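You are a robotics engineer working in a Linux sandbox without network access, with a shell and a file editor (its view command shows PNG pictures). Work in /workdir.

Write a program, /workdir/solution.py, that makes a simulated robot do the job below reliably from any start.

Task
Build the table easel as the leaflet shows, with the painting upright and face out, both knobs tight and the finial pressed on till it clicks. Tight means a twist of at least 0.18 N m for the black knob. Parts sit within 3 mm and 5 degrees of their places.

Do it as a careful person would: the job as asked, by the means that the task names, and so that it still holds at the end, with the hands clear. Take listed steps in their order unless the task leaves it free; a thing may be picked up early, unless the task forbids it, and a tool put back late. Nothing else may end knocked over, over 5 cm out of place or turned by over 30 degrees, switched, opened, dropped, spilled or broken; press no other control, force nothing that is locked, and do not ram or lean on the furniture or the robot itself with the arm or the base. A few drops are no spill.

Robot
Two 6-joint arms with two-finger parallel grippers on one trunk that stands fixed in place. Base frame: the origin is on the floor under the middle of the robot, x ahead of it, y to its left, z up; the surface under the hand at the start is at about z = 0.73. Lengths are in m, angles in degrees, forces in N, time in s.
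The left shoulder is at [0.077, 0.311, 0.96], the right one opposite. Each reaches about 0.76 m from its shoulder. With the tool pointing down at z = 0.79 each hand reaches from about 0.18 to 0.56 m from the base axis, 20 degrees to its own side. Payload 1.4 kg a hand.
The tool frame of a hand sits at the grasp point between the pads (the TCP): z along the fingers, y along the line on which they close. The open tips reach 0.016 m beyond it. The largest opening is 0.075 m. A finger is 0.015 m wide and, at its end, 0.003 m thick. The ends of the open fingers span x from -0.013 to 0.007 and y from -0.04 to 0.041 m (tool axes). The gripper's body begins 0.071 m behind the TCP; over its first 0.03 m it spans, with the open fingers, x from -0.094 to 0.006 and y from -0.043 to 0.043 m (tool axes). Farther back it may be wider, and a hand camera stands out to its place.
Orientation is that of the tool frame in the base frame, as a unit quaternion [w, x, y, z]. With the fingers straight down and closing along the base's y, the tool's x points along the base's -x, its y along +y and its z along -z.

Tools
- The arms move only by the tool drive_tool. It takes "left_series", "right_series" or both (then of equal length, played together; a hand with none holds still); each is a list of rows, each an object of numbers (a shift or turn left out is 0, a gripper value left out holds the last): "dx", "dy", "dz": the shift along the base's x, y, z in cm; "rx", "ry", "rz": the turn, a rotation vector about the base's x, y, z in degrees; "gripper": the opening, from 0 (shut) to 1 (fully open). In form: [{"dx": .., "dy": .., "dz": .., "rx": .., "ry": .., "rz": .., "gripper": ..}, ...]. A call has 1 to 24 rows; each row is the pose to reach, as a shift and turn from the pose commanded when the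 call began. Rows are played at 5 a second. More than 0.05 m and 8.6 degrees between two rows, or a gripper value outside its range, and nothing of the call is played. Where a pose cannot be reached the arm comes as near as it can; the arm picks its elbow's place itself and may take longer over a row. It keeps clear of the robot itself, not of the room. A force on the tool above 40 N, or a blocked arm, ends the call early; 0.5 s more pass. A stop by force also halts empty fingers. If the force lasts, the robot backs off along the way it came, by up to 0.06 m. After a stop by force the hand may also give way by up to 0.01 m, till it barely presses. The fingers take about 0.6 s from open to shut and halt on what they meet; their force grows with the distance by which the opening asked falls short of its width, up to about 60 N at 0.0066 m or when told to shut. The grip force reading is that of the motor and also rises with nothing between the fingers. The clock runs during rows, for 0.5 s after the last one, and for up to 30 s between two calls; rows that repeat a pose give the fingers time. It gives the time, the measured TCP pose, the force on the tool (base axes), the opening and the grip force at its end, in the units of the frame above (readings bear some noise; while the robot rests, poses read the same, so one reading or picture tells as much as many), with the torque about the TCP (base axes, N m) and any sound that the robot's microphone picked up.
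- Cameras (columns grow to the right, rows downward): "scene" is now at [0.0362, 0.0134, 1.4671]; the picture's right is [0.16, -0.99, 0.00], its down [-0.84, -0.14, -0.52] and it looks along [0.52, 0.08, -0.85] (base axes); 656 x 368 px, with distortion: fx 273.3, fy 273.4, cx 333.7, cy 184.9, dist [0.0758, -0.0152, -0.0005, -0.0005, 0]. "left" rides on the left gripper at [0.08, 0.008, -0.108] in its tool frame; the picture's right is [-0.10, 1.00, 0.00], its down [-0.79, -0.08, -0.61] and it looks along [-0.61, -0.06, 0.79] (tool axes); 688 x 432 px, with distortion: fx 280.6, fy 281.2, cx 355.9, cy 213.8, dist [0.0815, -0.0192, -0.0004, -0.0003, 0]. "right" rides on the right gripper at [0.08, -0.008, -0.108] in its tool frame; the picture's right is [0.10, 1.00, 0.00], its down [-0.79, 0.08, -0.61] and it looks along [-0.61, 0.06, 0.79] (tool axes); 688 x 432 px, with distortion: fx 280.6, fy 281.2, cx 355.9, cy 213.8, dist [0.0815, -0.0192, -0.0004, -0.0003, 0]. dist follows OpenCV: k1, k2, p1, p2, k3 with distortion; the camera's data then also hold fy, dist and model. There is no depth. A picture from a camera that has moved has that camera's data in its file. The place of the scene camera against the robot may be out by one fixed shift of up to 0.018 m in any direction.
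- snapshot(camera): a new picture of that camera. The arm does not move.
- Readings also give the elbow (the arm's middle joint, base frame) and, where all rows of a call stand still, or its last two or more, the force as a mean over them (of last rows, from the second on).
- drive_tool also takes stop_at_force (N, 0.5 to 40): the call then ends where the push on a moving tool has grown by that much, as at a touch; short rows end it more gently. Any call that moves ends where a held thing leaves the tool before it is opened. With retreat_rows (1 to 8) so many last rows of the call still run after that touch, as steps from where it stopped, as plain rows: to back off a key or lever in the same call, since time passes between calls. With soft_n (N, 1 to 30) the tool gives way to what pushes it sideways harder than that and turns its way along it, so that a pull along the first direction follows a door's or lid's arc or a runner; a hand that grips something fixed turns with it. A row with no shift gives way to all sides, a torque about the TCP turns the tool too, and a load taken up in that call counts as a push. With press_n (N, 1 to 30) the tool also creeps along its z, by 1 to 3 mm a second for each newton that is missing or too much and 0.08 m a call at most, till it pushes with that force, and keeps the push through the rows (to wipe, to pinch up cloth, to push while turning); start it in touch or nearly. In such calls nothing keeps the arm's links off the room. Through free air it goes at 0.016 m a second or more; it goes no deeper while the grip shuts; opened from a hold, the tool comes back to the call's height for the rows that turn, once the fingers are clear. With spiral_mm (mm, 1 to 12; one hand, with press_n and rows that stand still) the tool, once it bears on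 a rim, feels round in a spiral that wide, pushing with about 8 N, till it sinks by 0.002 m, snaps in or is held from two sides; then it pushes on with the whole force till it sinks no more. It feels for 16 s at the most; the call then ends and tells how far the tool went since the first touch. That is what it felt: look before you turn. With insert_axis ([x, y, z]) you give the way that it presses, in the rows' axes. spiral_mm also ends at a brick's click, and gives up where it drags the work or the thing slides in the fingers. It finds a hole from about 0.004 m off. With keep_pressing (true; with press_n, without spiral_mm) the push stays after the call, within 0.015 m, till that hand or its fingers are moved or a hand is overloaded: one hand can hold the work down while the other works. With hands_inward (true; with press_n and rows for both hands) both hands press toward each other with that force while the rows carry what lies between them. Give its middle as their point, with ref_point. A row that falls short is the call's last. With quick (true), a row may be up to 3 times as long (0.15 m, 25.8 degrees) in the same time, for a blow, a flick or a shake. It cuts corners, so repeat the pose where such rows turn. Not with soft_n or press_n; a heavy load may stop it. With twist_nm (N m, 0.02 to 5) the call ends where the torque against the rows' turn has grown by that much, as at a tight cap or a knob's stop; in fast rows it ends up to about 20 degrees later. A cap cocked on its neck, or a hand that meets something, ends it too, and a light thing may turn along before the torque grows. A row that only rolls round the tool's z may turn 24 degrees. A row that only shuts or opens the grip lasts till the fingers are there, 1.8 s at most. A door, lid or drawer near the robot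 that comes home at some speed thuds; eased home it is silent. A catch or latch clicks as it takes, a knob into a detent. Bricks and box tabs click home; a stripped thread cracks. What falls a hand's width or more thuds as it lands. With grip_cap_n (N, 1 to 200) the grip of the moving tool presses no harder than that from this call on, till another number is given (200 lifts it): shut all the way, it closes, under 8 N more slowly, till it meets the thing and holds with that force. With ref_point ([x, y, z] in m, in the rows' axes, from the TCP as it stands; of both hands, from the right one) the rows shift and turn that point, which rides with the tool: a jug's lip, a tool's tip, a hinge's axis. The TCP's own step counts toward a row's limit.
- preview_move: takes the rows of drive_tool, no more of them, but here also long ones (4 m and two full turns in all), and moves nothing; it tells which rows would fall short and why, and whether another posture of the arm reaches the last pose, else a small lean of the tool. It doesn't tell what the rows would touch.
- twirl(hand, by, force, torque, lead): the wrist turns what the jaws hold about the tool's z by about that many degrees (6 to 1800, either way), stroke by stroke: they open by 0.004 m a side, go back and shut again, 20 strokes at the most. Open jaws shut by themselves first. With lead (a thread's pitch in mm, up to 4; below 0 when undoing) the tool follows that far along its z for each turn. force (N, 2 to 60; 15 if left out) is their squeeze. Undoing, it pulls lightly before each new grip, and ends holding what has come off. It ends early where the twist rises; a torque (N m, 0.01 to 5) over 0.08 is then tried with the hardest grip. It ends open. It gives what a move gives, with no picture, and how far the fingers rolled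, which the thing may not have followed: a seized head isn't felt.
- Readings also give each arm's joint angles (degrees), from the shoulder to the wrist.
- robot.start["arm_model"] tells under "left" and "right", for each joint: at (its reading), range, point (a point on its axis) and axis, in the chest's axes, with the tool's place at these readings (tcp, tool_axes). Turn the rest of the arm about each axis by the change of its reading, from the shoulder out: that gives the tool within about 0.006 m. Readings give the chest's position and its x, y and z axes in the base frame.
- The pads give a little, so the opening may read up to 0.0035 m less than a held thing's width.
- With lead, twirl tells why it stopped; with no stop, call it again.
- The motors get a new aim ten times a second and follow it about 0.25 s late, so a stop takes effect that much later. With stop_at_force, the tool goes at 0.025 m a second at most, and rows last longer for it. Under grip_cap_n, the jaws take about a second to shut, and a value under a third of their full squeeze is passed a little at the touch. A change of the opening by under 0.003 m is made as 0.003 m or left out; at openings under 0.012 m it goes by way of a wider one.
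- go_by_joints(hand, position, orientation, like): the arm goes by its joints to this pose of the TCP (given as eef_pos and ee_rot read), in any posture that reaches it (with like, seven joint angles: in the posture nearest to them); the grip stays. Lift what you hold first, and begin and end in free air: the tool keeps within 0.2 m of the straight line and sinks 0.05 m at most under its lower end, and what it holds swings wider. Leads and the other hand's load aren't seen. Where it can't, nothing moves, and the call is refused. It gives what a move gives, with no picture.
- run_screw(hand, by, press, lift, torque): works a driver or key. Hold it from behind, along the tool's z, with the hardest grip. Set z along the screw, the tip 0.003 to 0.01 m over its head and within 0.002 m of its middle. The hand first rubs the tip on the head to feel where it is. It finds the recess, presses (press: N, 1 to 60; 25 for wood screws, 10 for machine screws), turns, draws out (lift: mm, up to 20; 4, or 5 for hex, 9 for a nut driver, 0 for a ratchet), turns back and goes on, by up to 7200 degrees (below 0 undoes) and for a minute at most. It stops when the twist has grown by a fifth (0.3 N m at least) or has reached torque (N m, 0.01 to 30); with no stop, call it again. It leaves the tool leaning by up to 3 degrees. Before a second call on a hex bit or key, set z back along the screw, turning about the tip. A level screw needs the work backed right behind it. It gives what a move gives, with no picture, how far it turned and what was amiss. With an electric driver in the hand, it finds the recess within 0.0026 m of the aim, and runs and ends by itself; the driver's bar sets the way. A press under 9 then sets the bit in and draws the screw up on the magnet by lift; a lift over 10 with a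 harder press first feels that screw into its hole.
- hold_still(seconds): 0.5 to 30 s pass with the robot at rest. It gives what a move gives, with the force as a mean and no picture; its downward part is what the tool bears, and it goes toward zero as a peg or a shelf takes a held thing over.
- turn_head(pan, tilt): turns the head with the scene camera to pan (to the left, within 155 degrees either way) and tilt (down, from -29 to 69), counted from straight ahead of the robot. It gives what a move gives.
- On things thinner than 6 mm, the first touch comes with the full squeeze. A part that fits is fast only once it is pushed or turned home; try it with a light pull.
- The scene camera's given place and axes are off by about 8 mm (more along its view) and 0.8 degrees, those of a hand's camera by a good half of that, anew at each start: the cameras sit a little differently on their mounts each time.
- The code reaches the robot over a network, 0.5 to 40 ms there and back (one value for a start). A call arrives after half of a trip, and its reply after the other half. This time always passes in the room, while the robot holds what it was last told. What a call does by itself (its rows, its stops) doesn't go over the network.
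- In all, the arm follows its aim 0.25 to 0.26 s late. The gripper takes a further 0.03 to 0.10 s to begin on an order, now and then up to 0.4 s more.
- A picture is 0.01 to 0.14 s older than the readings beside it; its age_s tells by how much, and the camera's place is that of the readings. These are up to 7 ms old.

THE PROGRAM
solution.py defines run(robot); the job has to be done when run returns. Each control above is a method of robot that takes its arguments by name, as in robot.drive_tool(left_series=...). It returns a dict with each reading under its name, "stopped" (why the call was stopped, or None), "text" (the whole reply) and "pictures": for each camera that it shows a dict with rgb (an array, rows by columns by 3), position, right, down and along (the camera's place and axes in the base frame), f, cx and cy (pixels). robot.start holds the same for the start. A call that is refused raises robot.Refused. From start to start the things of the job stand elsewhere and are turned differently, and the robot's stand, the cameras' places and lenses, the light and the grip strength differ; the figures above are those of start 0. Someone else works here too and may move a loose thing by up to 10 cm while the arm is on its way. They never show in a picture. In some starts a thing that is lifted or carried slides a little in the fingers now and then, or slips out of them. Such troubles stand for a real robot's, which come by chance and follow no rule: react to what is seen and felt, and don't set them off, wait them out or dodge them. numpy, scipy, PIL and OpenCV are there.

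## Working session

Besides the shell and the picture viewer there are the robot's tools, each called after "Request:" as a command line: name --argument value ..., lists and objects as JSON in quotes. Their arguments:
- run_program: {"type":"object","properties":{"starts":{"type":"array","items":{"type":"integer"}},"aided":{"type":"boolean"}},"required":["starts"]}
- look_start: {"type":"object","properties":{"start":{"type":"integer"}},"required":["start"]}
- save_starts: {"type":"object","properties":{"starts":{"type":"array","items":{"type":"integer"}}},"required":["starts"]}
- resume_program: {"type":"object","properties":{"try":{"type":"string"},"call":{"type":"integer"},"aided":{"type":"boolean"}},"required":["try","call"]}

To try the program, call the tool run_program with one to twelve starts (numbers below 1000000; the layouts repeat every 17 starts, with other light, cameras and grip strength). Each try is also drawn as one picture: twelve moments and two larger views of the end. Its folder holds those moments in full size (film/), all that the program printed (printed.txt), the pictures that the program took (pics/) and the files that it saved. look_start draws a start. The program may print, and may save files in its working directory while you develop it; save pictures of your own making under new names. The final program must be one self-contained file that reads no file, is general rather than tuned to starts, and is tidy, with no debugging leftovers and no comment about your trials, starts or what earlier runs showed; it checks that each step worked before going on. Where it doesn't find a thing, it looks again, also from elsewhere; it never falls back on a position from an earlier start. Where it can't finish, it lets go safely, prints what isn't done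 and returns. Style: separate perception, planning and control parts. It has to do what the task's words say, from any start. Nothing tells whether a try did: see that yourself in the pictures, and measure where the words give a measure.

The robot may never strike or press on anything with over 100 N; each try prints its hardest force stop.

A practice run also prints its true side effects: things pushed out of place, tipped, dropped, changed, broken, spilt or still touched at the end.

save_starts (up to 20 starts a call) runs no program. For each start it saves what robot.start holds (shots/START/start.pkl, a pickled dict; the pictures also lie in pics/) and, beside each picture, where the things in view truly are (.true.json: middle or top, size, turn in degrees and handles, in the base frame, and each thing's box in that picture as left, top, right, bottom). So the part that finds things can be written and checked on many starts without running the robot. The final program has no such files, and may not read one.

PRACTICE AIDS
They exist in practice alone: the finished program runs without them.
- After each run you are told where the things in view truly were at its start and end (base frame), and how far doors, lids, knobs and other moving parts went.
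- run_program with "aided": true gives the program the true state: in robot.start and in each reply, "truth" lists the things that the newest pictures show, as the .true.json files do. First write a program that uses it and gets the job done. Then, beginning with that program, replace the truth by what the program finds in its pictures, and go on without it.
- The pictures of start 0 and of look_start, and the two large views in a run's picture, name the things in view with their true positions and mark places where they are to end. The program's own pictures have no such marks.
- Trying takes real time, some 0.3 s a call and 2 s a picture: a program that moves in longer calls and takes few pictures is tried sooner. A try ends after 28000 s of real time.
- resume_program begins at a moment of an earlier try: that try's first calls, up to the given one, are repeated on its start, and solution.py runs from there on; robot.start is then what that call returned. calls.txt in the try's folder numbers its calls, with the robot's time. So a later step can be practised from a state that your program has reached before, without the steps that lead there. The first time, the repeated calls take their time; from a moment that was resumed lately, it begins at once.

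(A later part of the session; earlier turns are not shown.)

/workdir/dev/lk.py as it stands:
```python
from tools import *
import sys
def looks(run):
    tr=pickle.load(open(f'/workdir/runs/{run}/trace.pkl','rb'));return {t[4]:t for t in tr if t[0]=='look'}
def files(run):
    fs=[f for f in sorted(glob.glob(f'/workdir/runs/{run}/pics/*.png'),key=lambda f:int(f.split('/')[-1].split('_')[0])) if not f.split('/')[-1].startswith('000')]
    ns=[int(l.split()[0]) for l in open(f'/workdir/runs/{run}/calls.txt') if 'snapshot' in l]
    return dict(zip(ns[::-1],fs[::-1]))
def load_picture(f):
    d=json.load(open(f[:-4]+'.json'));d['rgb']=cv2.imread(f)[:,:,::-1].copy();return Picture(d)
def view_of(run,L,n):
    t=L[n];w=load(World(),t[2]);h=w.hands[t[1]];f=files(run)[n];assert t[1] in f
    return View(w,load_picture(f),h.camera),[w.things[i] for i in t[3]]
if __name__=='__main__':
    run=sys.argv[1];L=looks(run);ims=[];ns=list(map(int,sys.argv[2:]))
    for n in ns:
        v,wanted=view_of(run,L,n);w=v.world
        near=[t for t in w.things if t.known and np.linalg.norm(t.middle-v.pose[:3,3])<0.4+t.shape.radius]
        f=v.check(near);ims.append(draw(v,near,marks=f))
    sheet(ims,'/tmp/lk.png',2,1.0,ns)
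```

```bash
cd /workdir/dev; sed -n 330,545p src/m_fitting.py
```

```text
        return [self.tool_beyond(-RUN_UP) @ shift(z=-BACK_OFF), self.tool_beyond(-RUN_UP), self.tool_beyond(self.rest)]

    def push_along(self):
        """The soft arm gives way, so each push is aimed a little farther beyond the place than the last."""
        extra = -1.2 * MM
        for _ in range(8):
            before, rest = self.advance, self.rest
            self.rig.line(self.hand, self.tool_beyond(rest + extra), 0.01, free=False)
            pushed = max(self.advance - max(before, 0.0), 0.0)
            self.thing.local = self.thing.local @ shift(*pushed * self.toward)
            self.world.loosen(self.thing, spread(0.2 + 1.5 * self.thing.kind.slide, 0.3))
            self.review(0.45 * MM)
            note("  nudged: rest %.1f -> %.1f, advance %.1f -> %.1f, pushed %.1f" % (rest / MM, self.rest / MM, before / MM, self.advance / MM, pushed / MM))  # DEV
            if self.rest < 0.7 * MM:
                return
            extra = max(self.advance - 0.3 * MM, extra + min(0.6 * self.rest, 1.3 * MM))
        raise Setback(f"the {self.step.name} does not slide")

    def run(self):
        self.handling.attempt = self.hand, self.tool_beyond(0.0)
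        self.handling.make_room(self.hand, self.sweep())
        self.handling.go(self.hand, self.hand.joints_to_reach(self.sweep()[0]), 0.0)
        try:
            for gap in (RUN_UP, 5 * MM):
                self.handling.look(self.hand, [self.thing])
                self.rig.line(self.hand, self.tool_beyond(-gap), 0.03, free=False)
            self.handling.look(self.hand, [self.thing])
            self.push_along()
        finally:
            entry, start, _ = self.sweep()
            self.rig.line(self.hand, entry, via=[start], free=False)


class Pressing(Fitting):
    """The finial is pushed on till it clicks."""

    def __init__(self, *arguments):
        super().__init__(*arguments)
        self.clicks_before = self.rig.clicks

    def put_in(self):
        self.approach()
        self.enter(4 * MM)

    def finish(self):
        for force in (3, 3, 8, 14, 19, 23, 27, 31, 35):
            height = self.height
            self.move(max(height - 5 * MM, -MM), 0.003, force)
            self.move(min(height, max(self.height, 0.0)))
            self.review()
            if self.rig.clicks > self.clicks_before:
                self.thing.fast = True
                return self.let_go()
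        raise Setback("the finial does not click")


# ======================================================================
# Control, part 5: screwing the knobs on
# ======================================================================

THREAD_PITCH = 1.0 * MM
SPIN_STEP = 7.5 * DEG


class Turning(Fitting):
    """Strokes about a stud's axis, along which the tool need not lie."""

    def spins(self):
        """The longest clockwise series of spins that the arm can go through."""
        spins = -np.arange(96) * SPIN_STEP
        postures = self.hand.joints_to_reach(np.array([self.tool_at(self.step.travel / 2, spin) for spin in spins]))
        good = joint_room(postures) > 7 * DEG
        if self.thing.holder:
            above = np.array([self.tool_at(self.step.travel + STAND_OFF, spin) for spin in spins])
            good &= joint_room(self.hand.joints_to_reach(above)) > 1.5 * DEG
        balls = arm_balls(self.hand.frames_at(postures[good]), hand_balls(self.thing.width + TAKING_SLACK))
        good[good] = self.planner.space(without=self.thing).clearance(balls) > 3 * MM
        runs = [list(run) for is_good, run in itertools.groupby(range(len(spins)), good.item) if is_good]
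        if max(map(len, runs), default=0) < 5:
            raise Setback(f"the {self.hand.name} hand has no room to turn the {self.step.name}")
        return spins[max(runs, key=len)[:26]]

    def sweep(self):
        return [self.tool_at(self.step.travel / 2, spin) for spin in self.spins()[::-3]] + super().sweep()

    def stroke(self, start, end, height, per_row=SPIN_STEP, **options):
        tools = [self.tool_at(height, start + t * (end - start)) for t in eased(abs(end - start) / per_row)]
        self.rig.follow(self.hand, self.hand.joints_to_reach(np.array(tools)), free=False, **options)
        note("  stroke %d" % ((end - start) / DEG), six(step_between(self.part_at(height) @ turn_z(end), self.hand.pose @ inverse(self.grasp))), "T %.2f" % self.torque, self.hand.opening)  # DEV

    @property
    def torque(self):
        """How hard the knob holds against the hand, with the arm's own friction."""
        return np.dot(self.rig.reply[f"{self.hand.name}_torque"], self.out)


class Threading(Turning):
    """Sets a knob on its stud and gives it a first stroke, so that it stays there."""

    def put_in(self):
        spins = self.spins()
        self.world.relabel(self.thing, turn_z(-spins[0]))
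        self.approach()
        travel, end = self.step.travel, spins[-1] - spins[0]
        for count in range(6):
            self.hover(count >= 1)
            self.move(travel - 4 * MM, force=0.5)
            self.review(0.5 * MM)
            if np.linalg.norm(self.offsets) < (2.5 * MM if self.height < travel - MM else 1.9 * MM):
                self.stroke(0, end, travel - 3.5 * MM, 6 * DEG, push=self.push_of(1.0))
                self.review(0.5 * MM)
                if abs(self.height - (travel - 2.5 * MM)) < 1.8 * MM and np.abs(self.offsets).max() < 1.5 * MM:
                    return
                self.stroke(end, 0, travel + 3 * MM, twist_nm=0.25)
            self.move(travel + 2 * HOVER, free=True)
        raise Setback(f"the {self.step.name} does not take the thread")

    def finish(self):
        self.let_go(self.height)


class Tightening(Turning):
    """Turns a knob that sits on its stud till it is tight."""

    TIGHT = 0.26
    # The hand keeps the frame leaning back in its slots, for rocking it walks the pegs out.
    LEAN = 1.2 * MM

    def __init__(self, handling, step, thing):
        hand, grasp, _ = handling.planner.best_finisher(thing)
        super().__init__(handling, step, thing, hand)
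        self.open_grasp, self.free_torques, self.turned = grasp, [0.17], 0.0
        self.aside = shift(*(self.base.pose @ EASEL)[:3, 1] * self.LEAN)

    @property
    def spin(self):
        return heading(inverse(self.part_at(0)) @ self.hand.pose @ inverse(self.grasp))

    @property
    def twist(self):
        """By how much the torque is over that of the knob's free turning."""
        return self.torque - np.median(self.free_torques)

    def turn_on(self, start, end, per_row):
        """Turns the gripped knob; tells whether it met with resistance."""
        try:
            self.stroke(start, end, self.height - 0.5 * MM, per_row, opening=0.0, twist_nm=0.22)
            resisted = self.twist > self.TIGHT / 2
        except Stopped:
            note("  ", __import__("sys").exc_info()[1], "T %.2f" % self.torque)  # DEV
            resisted = True
        if abs(self.hand.opening - self.thing.width) > 4 * MM:
            raise Setback(f"the fingers slid off the {self.step.name}")
        angle = (start - end) / 2 - wrap(self.spin - (start + end) / 2)
        self.turned += max(angle, 10 * DEG)
        self.free_torques += [] if resisted else [self.torque]
        self.thing.local = self.thing.local @ shift(z=-THREAD_PITCH * angle / (2 * math.pi))
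        self.world.loosen(self.thing, spread((0.1, 0.1, 0.07), 0.1))
        return resisted

    def is_tight(self):
        """Turns on a little, slowly: the knob must hold against that."""
        start = self.spin
        for angle in (2.5, 4.5, 6.5, 9):
            self.stroke(self.spin, start - angle * DEG, self.height, 1.5 * DEG)
            if self.twist > self.TIGHT:
                return True
        return False

    def screw_down(self, spins):
        """A tight knob takes the whole easel along, so near the seat the strokes are made slowly and in short pieces."""
        for count in itertools.count():
            self.stroke(spins.mean() + wrap(self.spin - spins.mean()), spins[0], self.height, opening=self.thing.width + TAKING_SLACK)
            if count % 3 == 0:
                self.review()
            piece, per_row = (65 * DEG, SPIN_STEP) if self.height > 2.8 * MM else (24 * DEG, 3.5 * DEG)
            for start, end in itertools.pairwise(np.linspace(spins[0], spins[-1], 1 + math.ceil(np.ptp(spins) / piece))):
                if self.turn_on(start, end, per_row) and self.is_tight():
                    return
            if self.turned > 9 * 2 * math.pi:
                raise Setback(f"the {self.step.name} does not come tight")

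    def leave(self):
        """Lets go and looks: the easel may have turned about the stud."""
        self.handling.open_and_withdraw(self.hand, self.thing.width + 5 * MM)
        self.world.loosen(self.base, spread_at(self.base.pose, pose(None, self.thing.middle), spread((2, 2, 0), (0, 0, 3))))
        self.world.loosen(self.thing, spread((0.1, 0.1, 1.2), 0.1))
        self.handling.look(self.hand, [self.thing])
        self.review(0.4 * MM)

    def run(self):
        self.handling.attempt = self.hand, self.tool_at(0)
        spins = self.spins()
        entries = np.array([self.tool_at(self.height, spin) @ shift(z=-BACK_OFF) for spin in spins])
        entry = np.argmax(joint_room(self.hand.rough_joints(entries)))
        note("spins", spins[[0, -1]] / DEG, self.hand.name, "tilt", angle_between(self.grasp[:3, 2], -Z) / DEG, self.grasp[:3, 3] * 1e3)  # DEV
        self.handling.park(self.watcher)
        self.handling.go(self.hand, self.hand.joints_to_reach(entries[entry]), self.thing.width + TAKING_SLACK)
        if self.thing not in self.handling.look(self.hand, [self.thing] + self.hosts) and self.thing in self.handling.in_view:
            raise Missing(self.thing)
        try:
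            self.rig.line(self.hand, self.tool_at(self.height, spins[entry]))
            self.screw_down(spins)
        finally:
            self.leave()
        collars = [collar.middle for collar in self.world.all("collar") if collar.known]
        over_collar = np.linalg.norm(collars - self.thing.pose[:3, 3], axis=1).min() - 4.5 * MM
        if min(self.height, over_collar) > 2.5 * MM:
            raise Setback(f"the {self.step.name} binds above its seat")
        self.thing.fast = True


FITTINGS = {"peg": Pegging, "knob": Threading, "finial": Pressing}
```

```bash
cd /workdir/dev; cat src/l1_skills.py src/l2_scouting.py
```

```text
# ======================================================================
# Control, part 2: looking, taking, passing and putting down
# ======================================================================

class Handling:
    def __init__(self, world, rig, planner):
        self.world, self.rig, self.planner = world, rig, planner
        self.attempt, self.in_view, self.easel_misses = None, set(), 0

    def make_room(self, hand, tools):
        """Takes the other arm away if it is too near to some poses of this one's tool."""
        other = self.world.other(hand)
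        if not self.world.held_by(other) and self.planner.in_the_way(hand, tools):
            self.park(other)

    def go(self, hand, posture, opening=None):
        """Takes a hand to a posture; the other arm makes room if it has to. The fingers narrow before, or widen after."""
        other = self.world.other(hand)
        if opening is not None and opening < hand.opening - MM:
            self.rig.grip(hand, opening)
        self.make_room(hand, hand.frames_at(posture)[6:])
        path = self.planner.path(hand, posture)
        if path is None and not self.world.held_by(other):
            self.park(other)
            path = self.planner.path(hand, posture)
        if path is None:
            raise Setback(f"the {hand.name} arm has no free way")
        self.rig.travel(hand, path)
        self.shake(hand)
        if opening is not None and opening > hand.opening + MM:
            self.rig.grip(hand, opening)

    def park(self, hand):
        """Takes a hand out of the way, after the other one if that blocks it."""
        for mover in (hand, self.world.other(hand), hand):
            if np.abs(hand.q - PARKED).max() < 5 * DEG:
                return
            path = self.planner.path(mover, PARKED)
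            if path is not None:
                self.rig.travel(mover, path)
                self.shake(mover)

    def shake(self, hand, shift_mm=0.3, turn_deg=0.5):
        """What a hand holds may have shifted a little in its fingers."""
        thing = self.world.held_by(hand)
        if thing:
            self.world.loosen(thing, thing.slipping(shift_mm, turn_deg))

    def close_on(self, hand, thing, tool, width):
        """Grips a part that lies between the fingers, which centre it and square it up."""
        off = step_between(hand.pose, thing.pose @ tool) * (1, 0, 1, 0, 1, 0)
        self.rig.grip(hand, max(0.0, width - thing.kind.squeeze))
        note("  grip", hand.opening, width, self.rig.reply[hand.name + "_finger_force"])  # DEV
        if not thing.kind.fills(hand.opening, width):
            self.open_and_withdraw(hand, width + 5 * MM)
            raise Missing(thing)
        self.world.put(thing, hand.pose @ nudge(off) @ inverse(tool), np.zeros((6, 6)), hand, hand)
        self.shake(hand, 0.9, 1.6)
        thing.place, thing.width, thing.fast, hand.load = None, width, False, thing.kind.mass

    def stir(self, thing):
        """Whatever lies near a part that is taken or put down may shift a little."""
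        for other in self.world.things:
            is_loose = other.known and other.parent is None
            if is_loose and np.linalg.norm(other.middle - thing.middle) < other.shape.radius + thing.shape.radius:
                self.world.loosen(other, 0.3 ** 2 * other.surprises)

    def observe(self, hand, wanted=()):
        """Updates the belief from a new picture of a hand's camera; gives the view and the merit of each thing in it."""
        view = View(self.world, self.rig.picture(hand.name), hand.camera)
        TRACE.append(("look", hand.name, dump(self.world), [self.world.things.index(t) for t in wanted], self.rig.robot.count))  # DEV
        before = [inverse(view.pose) @ t.pose for t in wanted]  # DEV
        if self.world.doubt(hand.camera, hand)[1, 1] > (0.4 * MM) ** 2:
            view.match_fingers()
        found = view.check([thing for thing in self.world.things if thing in wanted
                            or thing.known and np.linalg.norm(thing.middle - view.pose[:3, 3]) < 0.4 + thing.shape.radius])
        note("  look", hand.name, "#%d" % self.rig.robot.count, len(found), "bad:", [t.kind.name for t in found if not found[t]], [(t.kind.name, found.get(t) and round(float(found[t]), 2), six(step_between(b, inverse(view.pose) @ t.pose))) for t, b in zip(wanted, before)])  # DEV
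        return view, found

    def watch_easel(self, matches):
        """The easel has moved if several pictures in a row show few of its parts where they are believed to be."""
        if len(matches) > 2:
            self.easel_misses = self.easel_misses + 1 if np.mean(matches) < 0.3 else 0
        if self.easel_misses > 2:
            self.easel_misses = 0
            raise Missing(self.world.one("base"))

    def look(self, hand, wanted=()):
        """Gives those of the wanted things that a new picture shows where they are believed to be."""
        view, found = self.observe(hand, wanted)
        self.watch_easel([bool(found[thing]) for thing in found if thing.place])
        for thing in found:
            is_due = found[thing] if thing.kind.name == "painting" else thing in wanted and not thing.parent
            if is_due and len(thing.other_ways) and view.turn_right_way_round(thing) and thing in wanted:
                raise TurnedRound(thing)
        self.in_view = set(found)
        return {thing for thing in wanted if found.get(thing)}

    def examine(self, thing):
        """Looks at a part from where its telling details show, till it is clear which way round it is."""
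        for _ in range(3):
            outlook = len(thing.other_ways) and self.planner.best_close_look(thing)
            if not outlook:
                return
            self.go(*outlook)
            self.world.loosen(thing, on_a_level(thing.pose, 0.7, 0.5, 0.3, 0.5))
            view, found = self.observe(outlook[0], [thing])
            note("  examine", thing.kind.name, "%.1f" % view.telling(thing))  # DEV
            if view.turn_right_way_round(thing):
                if thing.holder:
                    raise TurnedRound(thing)
            elif not found.get(thing):
                raise Missing(thing)

    def reach(self, hand, goal):
        """Takes the tool along its own axis to a pose; backs off and comes again if it lands too far off.

        Fingertips that twice land a little short have met the ground, and then go less deep.
        """
        aim, shortfalls = goal, 0
        for tolerance in (1.5 * MM, 2 * MM, 2.5 * MM, math.inf):
            self.rig.line(hand, aim, 0.03)
            miss = step_between(goal, hand.pose)[:3]
            note("  reach", six(step_between(goal, hand.pose)))  # DEV
            if np.linalg.norm(miss * (1, 0.6, 1)) < tolerance:
                break
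            aim, shortfalls = aim @ shift(*np.clip(-0.4 * miss, -MM, MM)), shortfalls + (miss[2] < -2 * MM)
            self.rig.line(hand, goal @ shift(z=min(miss[2], 0) - 16 * MM))
            if miss[2] < -6 * MM:
                raise Stopped(f"the {hand.name} hand has met something")
            if shortfalls == 2:
                aim = goal = goal @ shift(z=miss[2])

    def seize(self, hand, thing, tool, width):
        """Brings the fingers round a part, looking twice on the way, and shuts them."""
        self.attempt = hand, thing.pose @ tool
        opening = self.planner.opening_round(hand, thing, tool, width)
        self.go(hand, self.planner.entry_posture(hand, thing.pose @ tool), opening)
        for back in (BACK_OFF, 0.6 * BACK_OFF):
            if not thing.parent:
                self.world.loosen(thing, on_a_level(thing.pose, 0.7, 0.5, 0.3, 0.5))
            if not self.look(hand, [thing]) and (thing in self.in_view or not thing.place):
                raise Setback(f"the {thing.place.name} is not seen clearly") if thing.place else Missing(thing)
            self.rig.line(hand, thing.pose @ tool @ shift(z=0.4 * BACK_OFF - back))
        self.reach(hand, thing.pose @ tool)
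        self.close_on(hand, thing, tool, width)

    def take(self, hand, thing, grasp):
        """Takes a part from where it rests, or from the other hand."""
        giver, held_before = thing.holder, thing.width
        self.seize(hand, thing, grasp.tool[0], grasp.width[0])
        if giver:
            self.open_and_withdraw(giver, held_before)
        else:
            self.stir(thing)
            self.rig.line(hand, shift(*resting(thing.pose, thing.kind).clear) @ hand.pose)
        self.look(hand, [thing])

    def open_and_withdraw(self, hand, width):
        self.rig.grip(hand, width + LEAVING_SLACK)
        hand.load = 0.0
        self.rig.line(hand, self.planner.way_out(hand, BACK_OFF))
        if self.planner.clearance(hand, hand.q, self.planner.space(arm=self.world.other(hand))) < 5 * MM:
            self.rig.line(hand, self.planner.way_out(hand, BACK_OFF / 2))

    def pass_over(self, thing, route):
        giver = thing.holder
        self.go(giver, giver.joints_to_reach(route.pose @ inverse(thing.local)))
        self.look(giver, [thing])
        self.take(self.world.other(giver), thing, route.next_grasp)

    def put_down(self, thing, spot):
        hand = thing.holder
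        self.attempt = hand, spot @ inverse(thing.local)
        self.make_room(hand, [spot @ inverse(thing.local)])
        self.go(hand, hand.joints_to_reach(shift(z=0.03) @ spot @ inverse(thing.local)))
        self.look(hand, [thing])
        self.rig.line(hand, shift(z=8 * MM) @ spot @ inverse(thing.local))
        self.rig.line(hand, shift(z=-2.5 * MM) @ spot @ inverse(thing.local), 0.02, free=False)
        off = step_between(pose(None, thing.middle), pose(None, thing.middle) @ pose(thing.pose[:3, :3] @ spot[:3, :3].T))
        x, y, _ = thing.middle - apply(spot, thing.shape.middle)
        T = shift(x, y) @ spot @ turn(spot[2, :3] * off[5])
        note("  put down", six(step_between(T, thing.pose)))  # DEV
        self.stir(thing)
        self.world.put(thing, T, on_a_level(T, 2, 2, 0.5, 0.3))
        self.open_and_withdraw(hand, thing.width)
        if not self.look(hand, [thing]):
            raise Missing(thing)

    def check_on(self, hand, thing):
        self.world.loosen(thing, on_a_level(thing.pose, 0.7, 0.5, 0.3, 0.5))
        if not self.look(hand, [thing]):
            raise Missing(thing)

    def scoop(self, hand, thing, grasp, tools):
        """Slides the lower finger under an edge of the fallen painting, raises it till it lies along the pads, and takes it."""
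        self.attempt, way = (hand, tools[2]), inverse(thing.pose) @ tools[1:]
        self.park(self.world.other(hand))
        self.go(hand, hand.joints_to_reach(tools[0]), SCOOP_OPENING)
        self.check_on(hand, thing)
        for tool in shift(z=-2 * MM) @ thing.pose @ way:
            self.rig.line(hand, tool, 0.02, free=False)
            note("  scoop", six(step_between(tool, hand.pose)))  # DEV
        self.stir(thing)
        self.world.put(thing, hand.pose @ inverse(grasp.tool[0]), thing.surprises)
        self.close_on(hand, thing, grasp.tool[0], grasp.width[0])
        self.shake(hand, 3, 4)
        self.rig.line(hand, shift(*resting(thing.pose, thing.kind).clear) @ hand.pose)
        self.look(hand, [thing])

    def shove(self, hand, thing, start, end):
        """Pushes or drags a part with the shut fingertips; afterward it has to be found anew."""
        self.attempt, tip = (hand, start), (start @ FINGERTIP)[:3, 3]
        spot = apply(inverse(thing.pose), tip)
        self.park(self.world.other(hand))
        self.go(hand, hand.joints_to_reach(shift(z=0.03) @ start), FULL_OPENING)
        self.check_on(hand, thing)
        start, end = shift(*apply(thing.pose, spot) - tip) @ np.array([start, end])
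        self.rig.line(hand, shift(z=0.018) @ start, opening=0.0)
        self.rig.line(hand, start, 0.03, free=False)
        self.rig.line(hand, end, 0.03, free=False)
        self.rig.line(hand, shift(z=0.03) @ blend(start, end, 0.85), via=[blend(start, end, 0.85)], free=False)
        self.rig.grip(hand, FULL_OPENING / 2)
        self.stir(thing)
        self.attempt = None
        raise Missing(thing, "had to be pushed within reach")

    def bring(self, thing, goal):
        """Gets the part into a hand that can put it at the goal; gives the look-alike pose that it will have there."""
        for _ in range(7):
            _, route = self.planner.easiest([thing], goal)
            note(" route", thing.kind.name, "%.1f" % route.cost, route.hand.name, route.then, *([(route.grasp.tool[0, :3, 3] * 1e3).round(), route.grasp.tool[0, :3, 2].round(2), route.grasp.tool[0, :3, 1].round(2)] if route.grasp else []), route.pose[..., :3, 3].round(3).tolist())  # DEV
            if route.then == "shove":
                self.shove(route.hand, thing, *route.pose)
            elif route.then == "scoop":
                self.scoop(route.hand, thing, route.grasp, route.pose)
            elif not thing.holder:
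                self.park(self.world.other(route.hand))
                self.take(route.hand, thing, route.grasp)
            elif route.then == "other hand":
                self.pass_over(thing, route)
            elif route.then == "table":
                self.put_down(thing, route.pose)
            elif route.then == "anyhow":
                self.put_down(thing, route.pose)
                raise Missing(thing, "may have tipped over on the table")
            else:
                return route.pose
        raise Setback(f"no way was found to hold the {thing.kind.name} right")
# ======================================================================
# Control, part 3: looking round for things
# ======================================================================

HEAD_POSES = ((0, 58), (18, 52), (-18, 52), (0, 66))


def points_around(places, radius):
    """A grid of points just over the table, within a radius of any of the places."""
    step = min(radius / 3, 0.035)
    grid = np.stack(np.meshgrid(*(np.arange(low, high, step) for low, high in WORK_AREA.T), TABLE_Z + 0.02), -1).reshape(-1, 3)
    near = np.linalg.norm(grid[:, None, :2] - np.array(places)[:, :2], axis=2).min(1) < radius
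    return grid[near & (grid[:, 0] > 0.2) & (grid[:, 0] < 0.7)]


def unknown(things):
    return [thing for thing in things if not thing.known]


class Scouting:
    def __init__(self, handling):
        self.handling, self.world, self.rig, self.planner = handling, handling.world, handling.rig, handling.planner
        self.finder, self.head_pose, self.surveyed = Finder(self.world), None, False
        self.head_poses, self.blank = collections.deque(HEAD_POSES), (self.world.values(), self.world.cov.copy())
        self.flat = [thing for thing in self.world.things if thing.kind.lies_flat]

    def head_view(self, head_pose):
        turned, self.head_pose = head_pose != self.head_pose, head_pose
        if turned:
            self.rig.turn_head(*head_pose)
        picture = self.rig.picture("scene")
        if turned:
            self.world.put(self.world.head, picture.stated_pose, spread((10, 10, 13), 0.6))
        return View(self.world, picture, self.world.head)

    def find_flat_things(self):
        """Finds the base, the tray and the board with the head's camera."""
        for head_pose in self.head_poses:
            view = self.head_view(head_pose)
            self.finder.find_flat_things(view)
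            if not unknown(self.flat):
                return
        raise Setback(f"the {unknown(self.flat)[0].kind.name} was not found")

    def look_over(self, points, most):
        """Takes pictures of some points with each free hand, as long as they add enough. Forgets loose parts that are gone."""
        merits = collections.defaultdict(list)
        for hand in self.world.hands.values():
            for _ in range(most if len(points) and not self.world.held_by(hand) else 0):
                posture, gain = self.planner.best_overview(hand, points, self.finder.shots)
                note("  overview", hand.name, "%.3f" % (gain / len(points)))  # DEV
                if gain < 0.04 * len(points):
                    break
                self.handling.go(hand, posture)
                view, found = self.handling.observe(hand)
                self.finder.keep(view, found)
                for thing in found:
                    merits[thing].append(found[thing])
            self.handling.park(hand)
        for thing in merits:
            if len(merits[thing]) >= 2 and not (any(merits[thing]) or thing.parent or thing.kind.lies_flat):
                self.world.forget(thing)

    def find_parts(self, needed, points):
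        """Looks for some parts at these points first, then where they seem to be, then everywhere."""
        everywhere, sought = points_around([self.world.origin.pose[:3, 3]], 1.0), needed
        for count in range(7):
            self.look_over(points, 3 if count else 5)
            if count == 4:
                sought = self.finder.start_over()
            places = self.finder.find_parts(sought, 0.56 if count else 0.62, 0.02 * min(count, 2))
            if not unknown(needed):
                return
            points = points_around(places, 0.04) if places and count != 2 else everywhere
        self.head_poses.rotate(-1)
        raise Setback(f"the {unknown(needed)[0].kind.name} was not found")

    def park_hands(self):
        for hand in self.world.hands.values():
            self.handling.park(hand)

    def survey(self):
        """Finds all the things of the job, and maps whatever else stands about."""
        self.world.restore(self.blank[0])
        self.world.cov, self.world.clutter, self.head_pose = self.blank[1].copy(), Clutter(Clutter.limits()), None
        self.park_hands()
        self.find_flat_things()
        self.world.clutter = Clutter.seen_in(self.finder.shots, self.world.things).raised()
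        self.find_parts(unknown(self.world.things), points_around([self.world.one(name).middle for name in ("tray", "board")], 0.25))
        self.world.clutter = Clutter.seen_in(self.finder.shots, self.world.things)
        self.finder.shots, self.surveyed = [], True
        checkpoint(self.rig, "surveyed")  # DEV

    def find_again(self, parts):
        """Finds the flat things and some parts that were forgotten. Meanwhile the hands keep well over the table."""
        clutter, self.world.clutter = self.world.clutter, self.world.clutter.raised()
        try:
            self.find_flat_things()
            if parts:
                self.find_parts(parts, points_around([thing.last_middle for thing in parts], 0.11))
            clutter = Clutter.seen_in(self.finder.shots, self.world.things, clutter)
        finally:
            self.world.clutter, self.finder.shots = clutter, []

    def check_base(self):
        """Looks with the head's camera whether the base still stands where it is believed."""
        view, base = self.head_view(self.head_pose or HEAD_POSES[0]), self.world.one("base")
        TRACE.append(("head", dump(self.world), self.rig.robot.count))  # DEV
        note("  head #%d" % self.rig.robot.count, view.amounts([base])[base].round(), view.merits_at(base, [np.eye(4)], base.surprises))  # DEV
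        if not base.holder and view.amounts([base])[base] > 10 and view.merits_at(base, [np.eye(4)], base.surprises)[0] < 0.5:
            raise Missing(base)

    def catch_up(self, kind):
        """Makes sure that the easel and the parts of one kind are known. Other parts can wait, for they may lie under one of these."""
        lost = [thing for thing in unknown(self.world.all(kind.name)) if not (thing.place or kind.lies_flat)]
        if not self.surveyed:
            self.survey()
        elif lost or unknown(self.flat):
            self.park_hands()
            self.find_again(lost)
        else:
            self.check_base()
```

```bash
cd /workdir/dev; cat r6.py; echo ------; cat q5.py; echo -----; cat r5.py; echo ----; cat build.py; ls /workdir; ls /workdir/runs 2>/dev/null | tail -30
```

```text
def run(robot):
    w=World();rig=Rig(Proxy2(robot),w);L,R=w.hands['left'],w.hands['right']
    def show(tag):
        r=robot.snapshot(camera='scene');t=[(t['name'].split()[-1],t['centre']) for t in r.get('truth',[]) if t['name'].split()[-1] in('painting',)]
        print(tag,rig.reply['clock'],t,'L',rig.reply['left_eef_pos'],rig.reply['left_wrist_force'],'R',rig.reply['right_eef_pos'],rig.reply['right_wrist_force'],[l for l in rig.reply['text'].split('\n') if 'heard' in l])
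    show('start')
    rig.take_in(robot.hold_still(seconds=3));show('held')
    rig.resync(L);show('resync')
    a=L.q.copy();b=np.array([12.7,7.9,80.1,64.7,70.4,29.9])*DEG
    for t in (0.25,0.5,1.0):
        try: rig.travel(L,np.array([a+t*(b-a)]))
        except Setback as e: print(e)
        show(str(t))
class Proxy2:
    def __init__(s,r):
        s._r=r;s.Refused=r.Refused;s.start=dict(r.hold_still(seconds=0.5),pictures={k:r.snapshot(camera=k)['pictures'][k] for k in('left','right')})
    def __getattr__(s,k): return getattr(s._r,k)
------
from lk import *
F=files('047_start116')
def cam(n):
    d=json.load(open(F[n][:-4]+'.json'));return pose(Rotation.from_matrix(np.c_[d['right'],d['down'],d['along']]).as_matrix(),d['position'])
def setq(w,n):
    h=w.hands[F[n].split('_')[-1][:-4]];w.arm_moved(h,joints_for(h.name,cam(n)@inverse(CAMERA_MOUNT[h.name])),np.zeros(6));return h
def view(w,n):
    h=setq(w,n);p=load_picture(F[n]);h.lens=p;return View(w,p,h.camera)
if __name__=='__main__':
    w=World();R=setq(w,426);L=setq(w,433);R.opening=0.0;L.opening=0.034
    B=shift(0.405,0.065,TABLE_Z)@turn_z(math.pi);base=w.one('base');w.put(base,B,on_a_level(B,3,1));base.place=STEPS[0]
    for s,t in zip(STEPS[1:8],[w.one('mast')]+w.all('upright')+w.all('peg')+[w.one('ledge'),w.one('painting')]): w.put(t,B@EASEL@s.place,spread(0.5,0.5),base,base);t.place=s
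    P=w.one('painting');E=[t for t in w.things if t.known]
    for n in [n for n in sorted(F) if 405<n<441]:
        v=view(w,n);w.loosen(P,P.surprises);r=v.check([t for t in E if n>415 or t is not P]);print(n,v.camera.parent.name,np.round(list(r.values()),2),w.misplacement(P.place)*1e3,(v.camera.parent.q/DEG).round())
    pickle.dump(dump(w),open('/tmp/w116.pkl','wb'))
    print((joints_for('left',cam(443)@inverse(CAMERA_MOUNT['left']))/DEG).round())
-----
def run(robot):
    try:
        job=Job(Proxy(robot));job.world.logged=True
        if RESUME:
            job.site=resume(job.rig).get('site');job.scouting.surveyed=True
            job.done={st for st in STEPS if job.world.at(st) and (st.kind.name not in('knob','finial') or job.is_home(st))}
        job.run();checkpoint(job.rig,'end')
        for st in STEPS[1:]:
            t=job.world.at(st)
            if t: note('FINAL',st.name,six(step_between(job.base.pose@EASEL@st.place,t.pose)),job.world.misplacement(st)*1e3)
    except Exception: traceback.print_exc(file=__import__('sys').stdout)
    save_trace()
----
"""build.py: lib.py only | build.py exp.py [cp.pkl]: dev solution | build.py final: clean solution"""
import glob,sys,py_compile,os,zlib,base64
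os.chdir('/workdir/dev')
src=''.join(open(f).read().rstrip('\n')+'\n\n\n' for f in sorted(glob.glob('src/*.py'))).rstrip('\n')+'\n'
tail='\n\n'+open('devtail.py').read()
open('lib.py','w').write(src+tail);py_compile.compile('lib.py',doraise=True)
a=sys.argv[1:]
if a==['final']:
    import re
    out=''.join(l for l in src.splitlines(True) if not l.rstrip().endswith('# DEV'))
    out=re.sub(r'\n\n\n(?=    )','\n\n',out);out=re.sub(r'\n{4,}','\n\n\n',out)
elif a:
    cp=[f for f in a if f.endswith('.pkl')]
    out=src+tail+'\nRESUME=%r\n'%(base64.b64encode(zlib.compress(open(cp[0],'rb').read())) if cp else None)+''.join('\n\n'+open(f).read() for f in a if f.endswith('.py'))
if a: open('../solution.py','w').write(out);py_compile.compile('../solution.py',doraise=True)
print(src.count('\n'),'lines')
__pycache__
dev
pics
runs
shots
solution.py
start0
040_start89
040_start90
040_start91
041_start96
041_start97
041_start98
041_start99
042_start100
042_start101
042_start114
042_start115
043_start102
043_start103
043_start104
043_start105
044_start102
045_start106
045_start107
045_start108
045_start109
046_start110
046_start111
046_start112
046_start113
047_start116
047_start117
047_start118
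047_start119
048_start116
049_start116
```

```bash
cd /workdir/dev; cat devtail.py; cat fin.py fin2.py; ls ../runs/047_start116; cat ../runs/047_start116/printed.txt; sed -n 425,450p ../runs/047_start116/calls.txt | cut -c1-200
```

```text
import pickle, base64, zlib, time, traceback
np.set_printoptions(precision=2, suppress=True, linewidth=200)
TRACE = []
CLOCK = [0.0]
LOG = [None]
def note(*a): print("%6.1f" % CLOCK[0], *a, flush=True, file=LOG[0])
def six(d): return "[%.1f %.1f %.1f|%.1f %.1f %.1f]" % (*(d[:3] * 1e3), *(d[3:] / DEG))
def dump(w):
    idx = lambda n: None if n is None else w.nodes.index(n)
    return dict(cov=w.cov.copy(), local=[None if n.local is None else n.local.copy() for n in w.nodes], parent=[idx(getattr(n, "parent", None)) for n in w.nodes],
                things=[(None if t.place is None else STEPS.index(t.place), t.width) for t in w.things],
                hands={k: (h.q, h.came_from, h.opening, h.load, dict(h.lens.__dict__)) for k, h in w.hands.items()},
                fast=[t.fast for t in w.things], clutter=getattr(getattr(w, "clutter", None), "heights", None))
def load(w, d):
    n = len(d["cov"]); w.cov = np.zeros_like(w.cov); w.cov[:n, :n] = d["cov"]
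    for n, l, p in zip(w.nodes, d["local"], d["parent"]):
        n.local = l
        if not isinstance(n, Hand): n.parent = None if p is None else w.nodes[p]
    for t, (p, wd) in zip(w.things, d["things"]): t.place, t.width = None if p is None else STEPS[p], wd
    for k, h in w.hands.items():
        h.q, h.came_from, h.opening, h.load, L = d["hands"][k]; h.lens = Lens.__new__(Lens); h.lens.__dict__.update(L)
    for t, f in zip(w.things, d.get("fast", ())): t.fast = f
    if d.get("clutter") is not None: w.clutter = Clutter(d["clutter"])
    return w
def tell_truth(count, truth):
    base = [t for t in truth if t["name"] == "easel base"]
    if base:
        B = inverse(shift(*base[0]["centre"][:2], TABLE_Z) @ turn_z(base[0]["yaw"] * DEG) @ EASEL)
        near = [(t["name"].split()[-1], (apply(B, t["centre"]) * 1e3).round().astype(int).tolist()) for t in truth if t["name"] in ("stop peg", "landscape painting")]
        near = sorted(n for n in near if np.abs(n[1][:2]).max() < 90 and abs(n[1][1]) < 25)
        key = np.r_[np.array(base[0]["centre"][:2]) * 1e3, [v for n in near for v in n[1]]]
        if len(key) != len(TOLD[0]) or np.abs(key - TOLD[0]).max() > 1.5:
            TOLD[0] = key; note("  TRUE #%d" % count, base[0]["centre"][:2], base[0]["yaw"], *near)
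TOLD = [np.zeros(0)]
class Proxy:
    def __init__(s, r):
        LOG[0] = open("log.txt", "w"); s._r = r; s.start = r.start; s.Refused = r.Refused; s.count = 0; s.truth = r.start.get("truth")
        if RESUME: s.start = dict(r.hold_still(seconds=0.5), pictures={k: r.snapshot(camera=k)["pictures"][k] for k in ("left", "right")})
    def __getattr__(s, k):
        def f(*a, **kw):
            r = getattr(s._r, k)(*a, **kw); s.count += 1; CLOCK[0] = r.get("clock", CLOCK[0])
            if r.get("truth"): s.truth = r["truth"]; TRACE.append(("truth", s.count, r["truth"])); tell_truth(s.count, r["truth"])
            snd = [l for l in r.get("text", "").split("\n") if "sound" in l.lower() or "heard" in l.lower() or "click" in l.lower() or "thud" in l.lower()]
            if snd: note("  SOUND", snd)
            return r
        return f
def checkpoint(rig, tag, **more):
    pickle.dump(dict(world=dump(rig.world), aim={h.name: a for h, a in rig.aim.items()}, trim={h.name: a for h, a in rig.trim.items()}, count=rig.robot.count, **more), open("cp%04d.pkl" % rig.robot.count, "wb"))
    note("CHECKPOINT", rig.robot.count, tag)
def resume(rig):
    d = pickle.loads(zlib.decompress(base64.b64decode(RESUME))); load(rig.world, d["world"]); rig.robot.count = d["count"] + 3
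    for k, h in rig.world.hands.items(): rig.aim[h], rig.trim[h] = d["aim"][k], d["trim"][k]
    return d
def save_trace():
    for t in TRACE:
        if t[0] == "look": t[2]["cov"] = t[2]["cov"].astype(np.float64)
        if t[0] == "move": t[7].pop("pictures", None); t[7].pop("truth", None)
    pickle.dump(TRACE, open("trace.pkl", "wb"))
DEPTH = [0]
def _logged(name, describe):
    plain = getattr(World, name)
    def f(w, *a, **k):
        if not DEPTH[0] and getattr(w, "logged", False) and a[0] is not w.lens and "match_loosely" not in [x.name for x in traceback.extract_stack(limit=3)]: TRACE.append(("op", name, w.nodes.index(a[0])) + describe(w, *a, **k))
        DEPTH[0] += 1
        try: return plain(w, *a, **k)
        finally: DEPTH[0] -= 1
    setattr(World, name, f)
_ix = lambda w, n: None if n is None else w.nodes.index(n)
_logged("put", lambda w, n, T, c, parent=None, tied_to=None: (T if T is None or tied_to is None else inverse(tied_to.pose) @ T, c, _ix(w, parent), _ix(w, tied_to)))
_logged("loosen", lambda w, n, c: (c,))
_logged("relabel", lambda w, n, m: (m,))
_logged("arm_moved", lambda w, n, q, c: (q, c))
UPTO = 99


def angle_between(a, b):
    return math.acos(min(1.0, max(-1.0, float(unit(a) @ unit(b)))))
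from lk import *
ims=[];tags=[]
for a in sys.argv[1:]:
    run,*v=a.split(',');x,y,h=map(float,v);B=shift(x,y,TABLE_Z)@turn_z(h*DEG)@EASEL;F=files(run);ns=sorted(F)[-45:]
    for st in steps_of('collar'):
        c=apply(B@st.place,st.kind.shape.middle);cand=[]
        for n in ns:
            if 'scene' in F[n]: continue
            d=json.load(open(F[n][:-4]+'.json'));C=pose(np.c_[d['right'],d['down'],d['along']],d['position']);l=apply(inverse(C),c)
            if l[2]<0.05: continue
            px=np.array([d['cx'],d['cy']])+d['f']*l[:2]/l[2]*(1+0.08*(l[:2]@l[:2])/l[2]**2)
            if not(25<px[0]<660 and 15<px[1]<260): continue
            el=abs(90-angle_between(C[:3,3]-c,B[:3,2])/DEG);cand.append((el+100*np.linalg.norm(l),n,px,np.linalg.norm(l)))
        cand.sort(key=lambda t:t[0])
        for k in range(2):
            if k>=len(cand): ims.append(np.zeros((300,300,3),np.uint8));tags.append('');continue
            _,n,px,dist=cand[k];z=-300/(281*0.11/dist);M=np.array([[z,0,150-z*px[0]],[0,z,150-z*px[1]]])
            ims.append(cv2.warpAffine(cv2.imread(F[n]),M,(300,300),flags=cv2.INTER_CUBIC));tags.append(f'{run[-3:]} {st.name[0]} {n}')
sheet(ims,'/tmp/lk.png',4,1.0,tags)
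from lk import *
ims=[];tags=[]
for a in sys.argv[1:]:
    run,*v=a.split(',');x,y,h=map(float,v);B=shift(x,y,TABLE_Z)@turn_z(h*DEG)@EASEL;F=files(run);ns=sorted(F)[-70:]
    st=steps_of('painting')[0];c=apply(B@st.place,st.kind.shape.middle);cand=[]
    for i,n in enumerate(ns):
        if 'scene' in F[n]: continue
        d=json.load(open(F[n][:-4]+'.json'));C=pose(np.c_[d['right'],d['down'],d['along']],d['position']);l=apply(inverse(C),c)
        if l[2]<0.05: continue
        px=np.array([d['cx'],d['cy']])+d['f']*l[:2]/l[2]
        if not(40<px[0]<650 and 20<px[1]<300): continue
        cand.append((angle_between(C[:3,3]-c,-B[:3,1])/DEG+(px[1]>200 and 200<px[0]<520)*25-0.1*i,n))
    n=min(cand)[1];ims.append(cv2.imread(F[n])[::-1,::-1].copy());tags.append(f'{run[-3:]} {n}')
sheet(ims,'/tmp/lk.png',4 if len(ims)>4 else 2,0.6,tags)
calls.txt
film
film.png
pics
printed.txt
solution.py
ledge: the ledge may have tipped over on the table
ledge: the left arm was stopped: out of reach, approached as far as the arm can: row 3 (row 3: the arm would meet the robot's body; short by 0.003 m and 3.0 degrees)
holder: the holder is not where it was
holder: the holder was not found
holder: the holder was not found
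holder: the holder was not found
holder: the holder was not found
holder: the holder was not found
holder: the holder was not found
holder: the holder is not where it was
holder: the left arm was stopped: out of reach, approached as far as the arm can: row 2 (row 2: the arm would meet the robot's body; short by 0.003 m and 2.0 degrees)
holder: the holder was not found
holder: the holder was not found
holder: the holder was not found
Giving up: the holder was not found
Not done: holder, rail, left collar, right collar, left knob, right knob, finial
425 837.2 s drive_tool
426 837.2 s snapshot
427 840.0 s drive_tool
428 840.0 s snapshot
429 842.0 s drive_tool
430 842.0 s snapshot
431 844.6 s drive_tool
432 844.6 s snapshot
433 844.9 s snapshot
434 850.4 s drive_tool
435 850.4 s snapshot
436 854.7 s drive_tool
437 854.7 s snapshot
438 856.8 s drive_tool
439 856.8 s snapshot
440 857.1 s snapshot
441 861.5 s drive_tool
442 865.2 s drive_tool
443 865.2 s snapshot
444 869.7 s drive_tool
445 869.7 s snapshot
446 872.0 s drive_tool
447 872.0 s snapshot
448 872.3 s snapshot
449 875.2 s drive_tool
450 875.2 s snapshot
```

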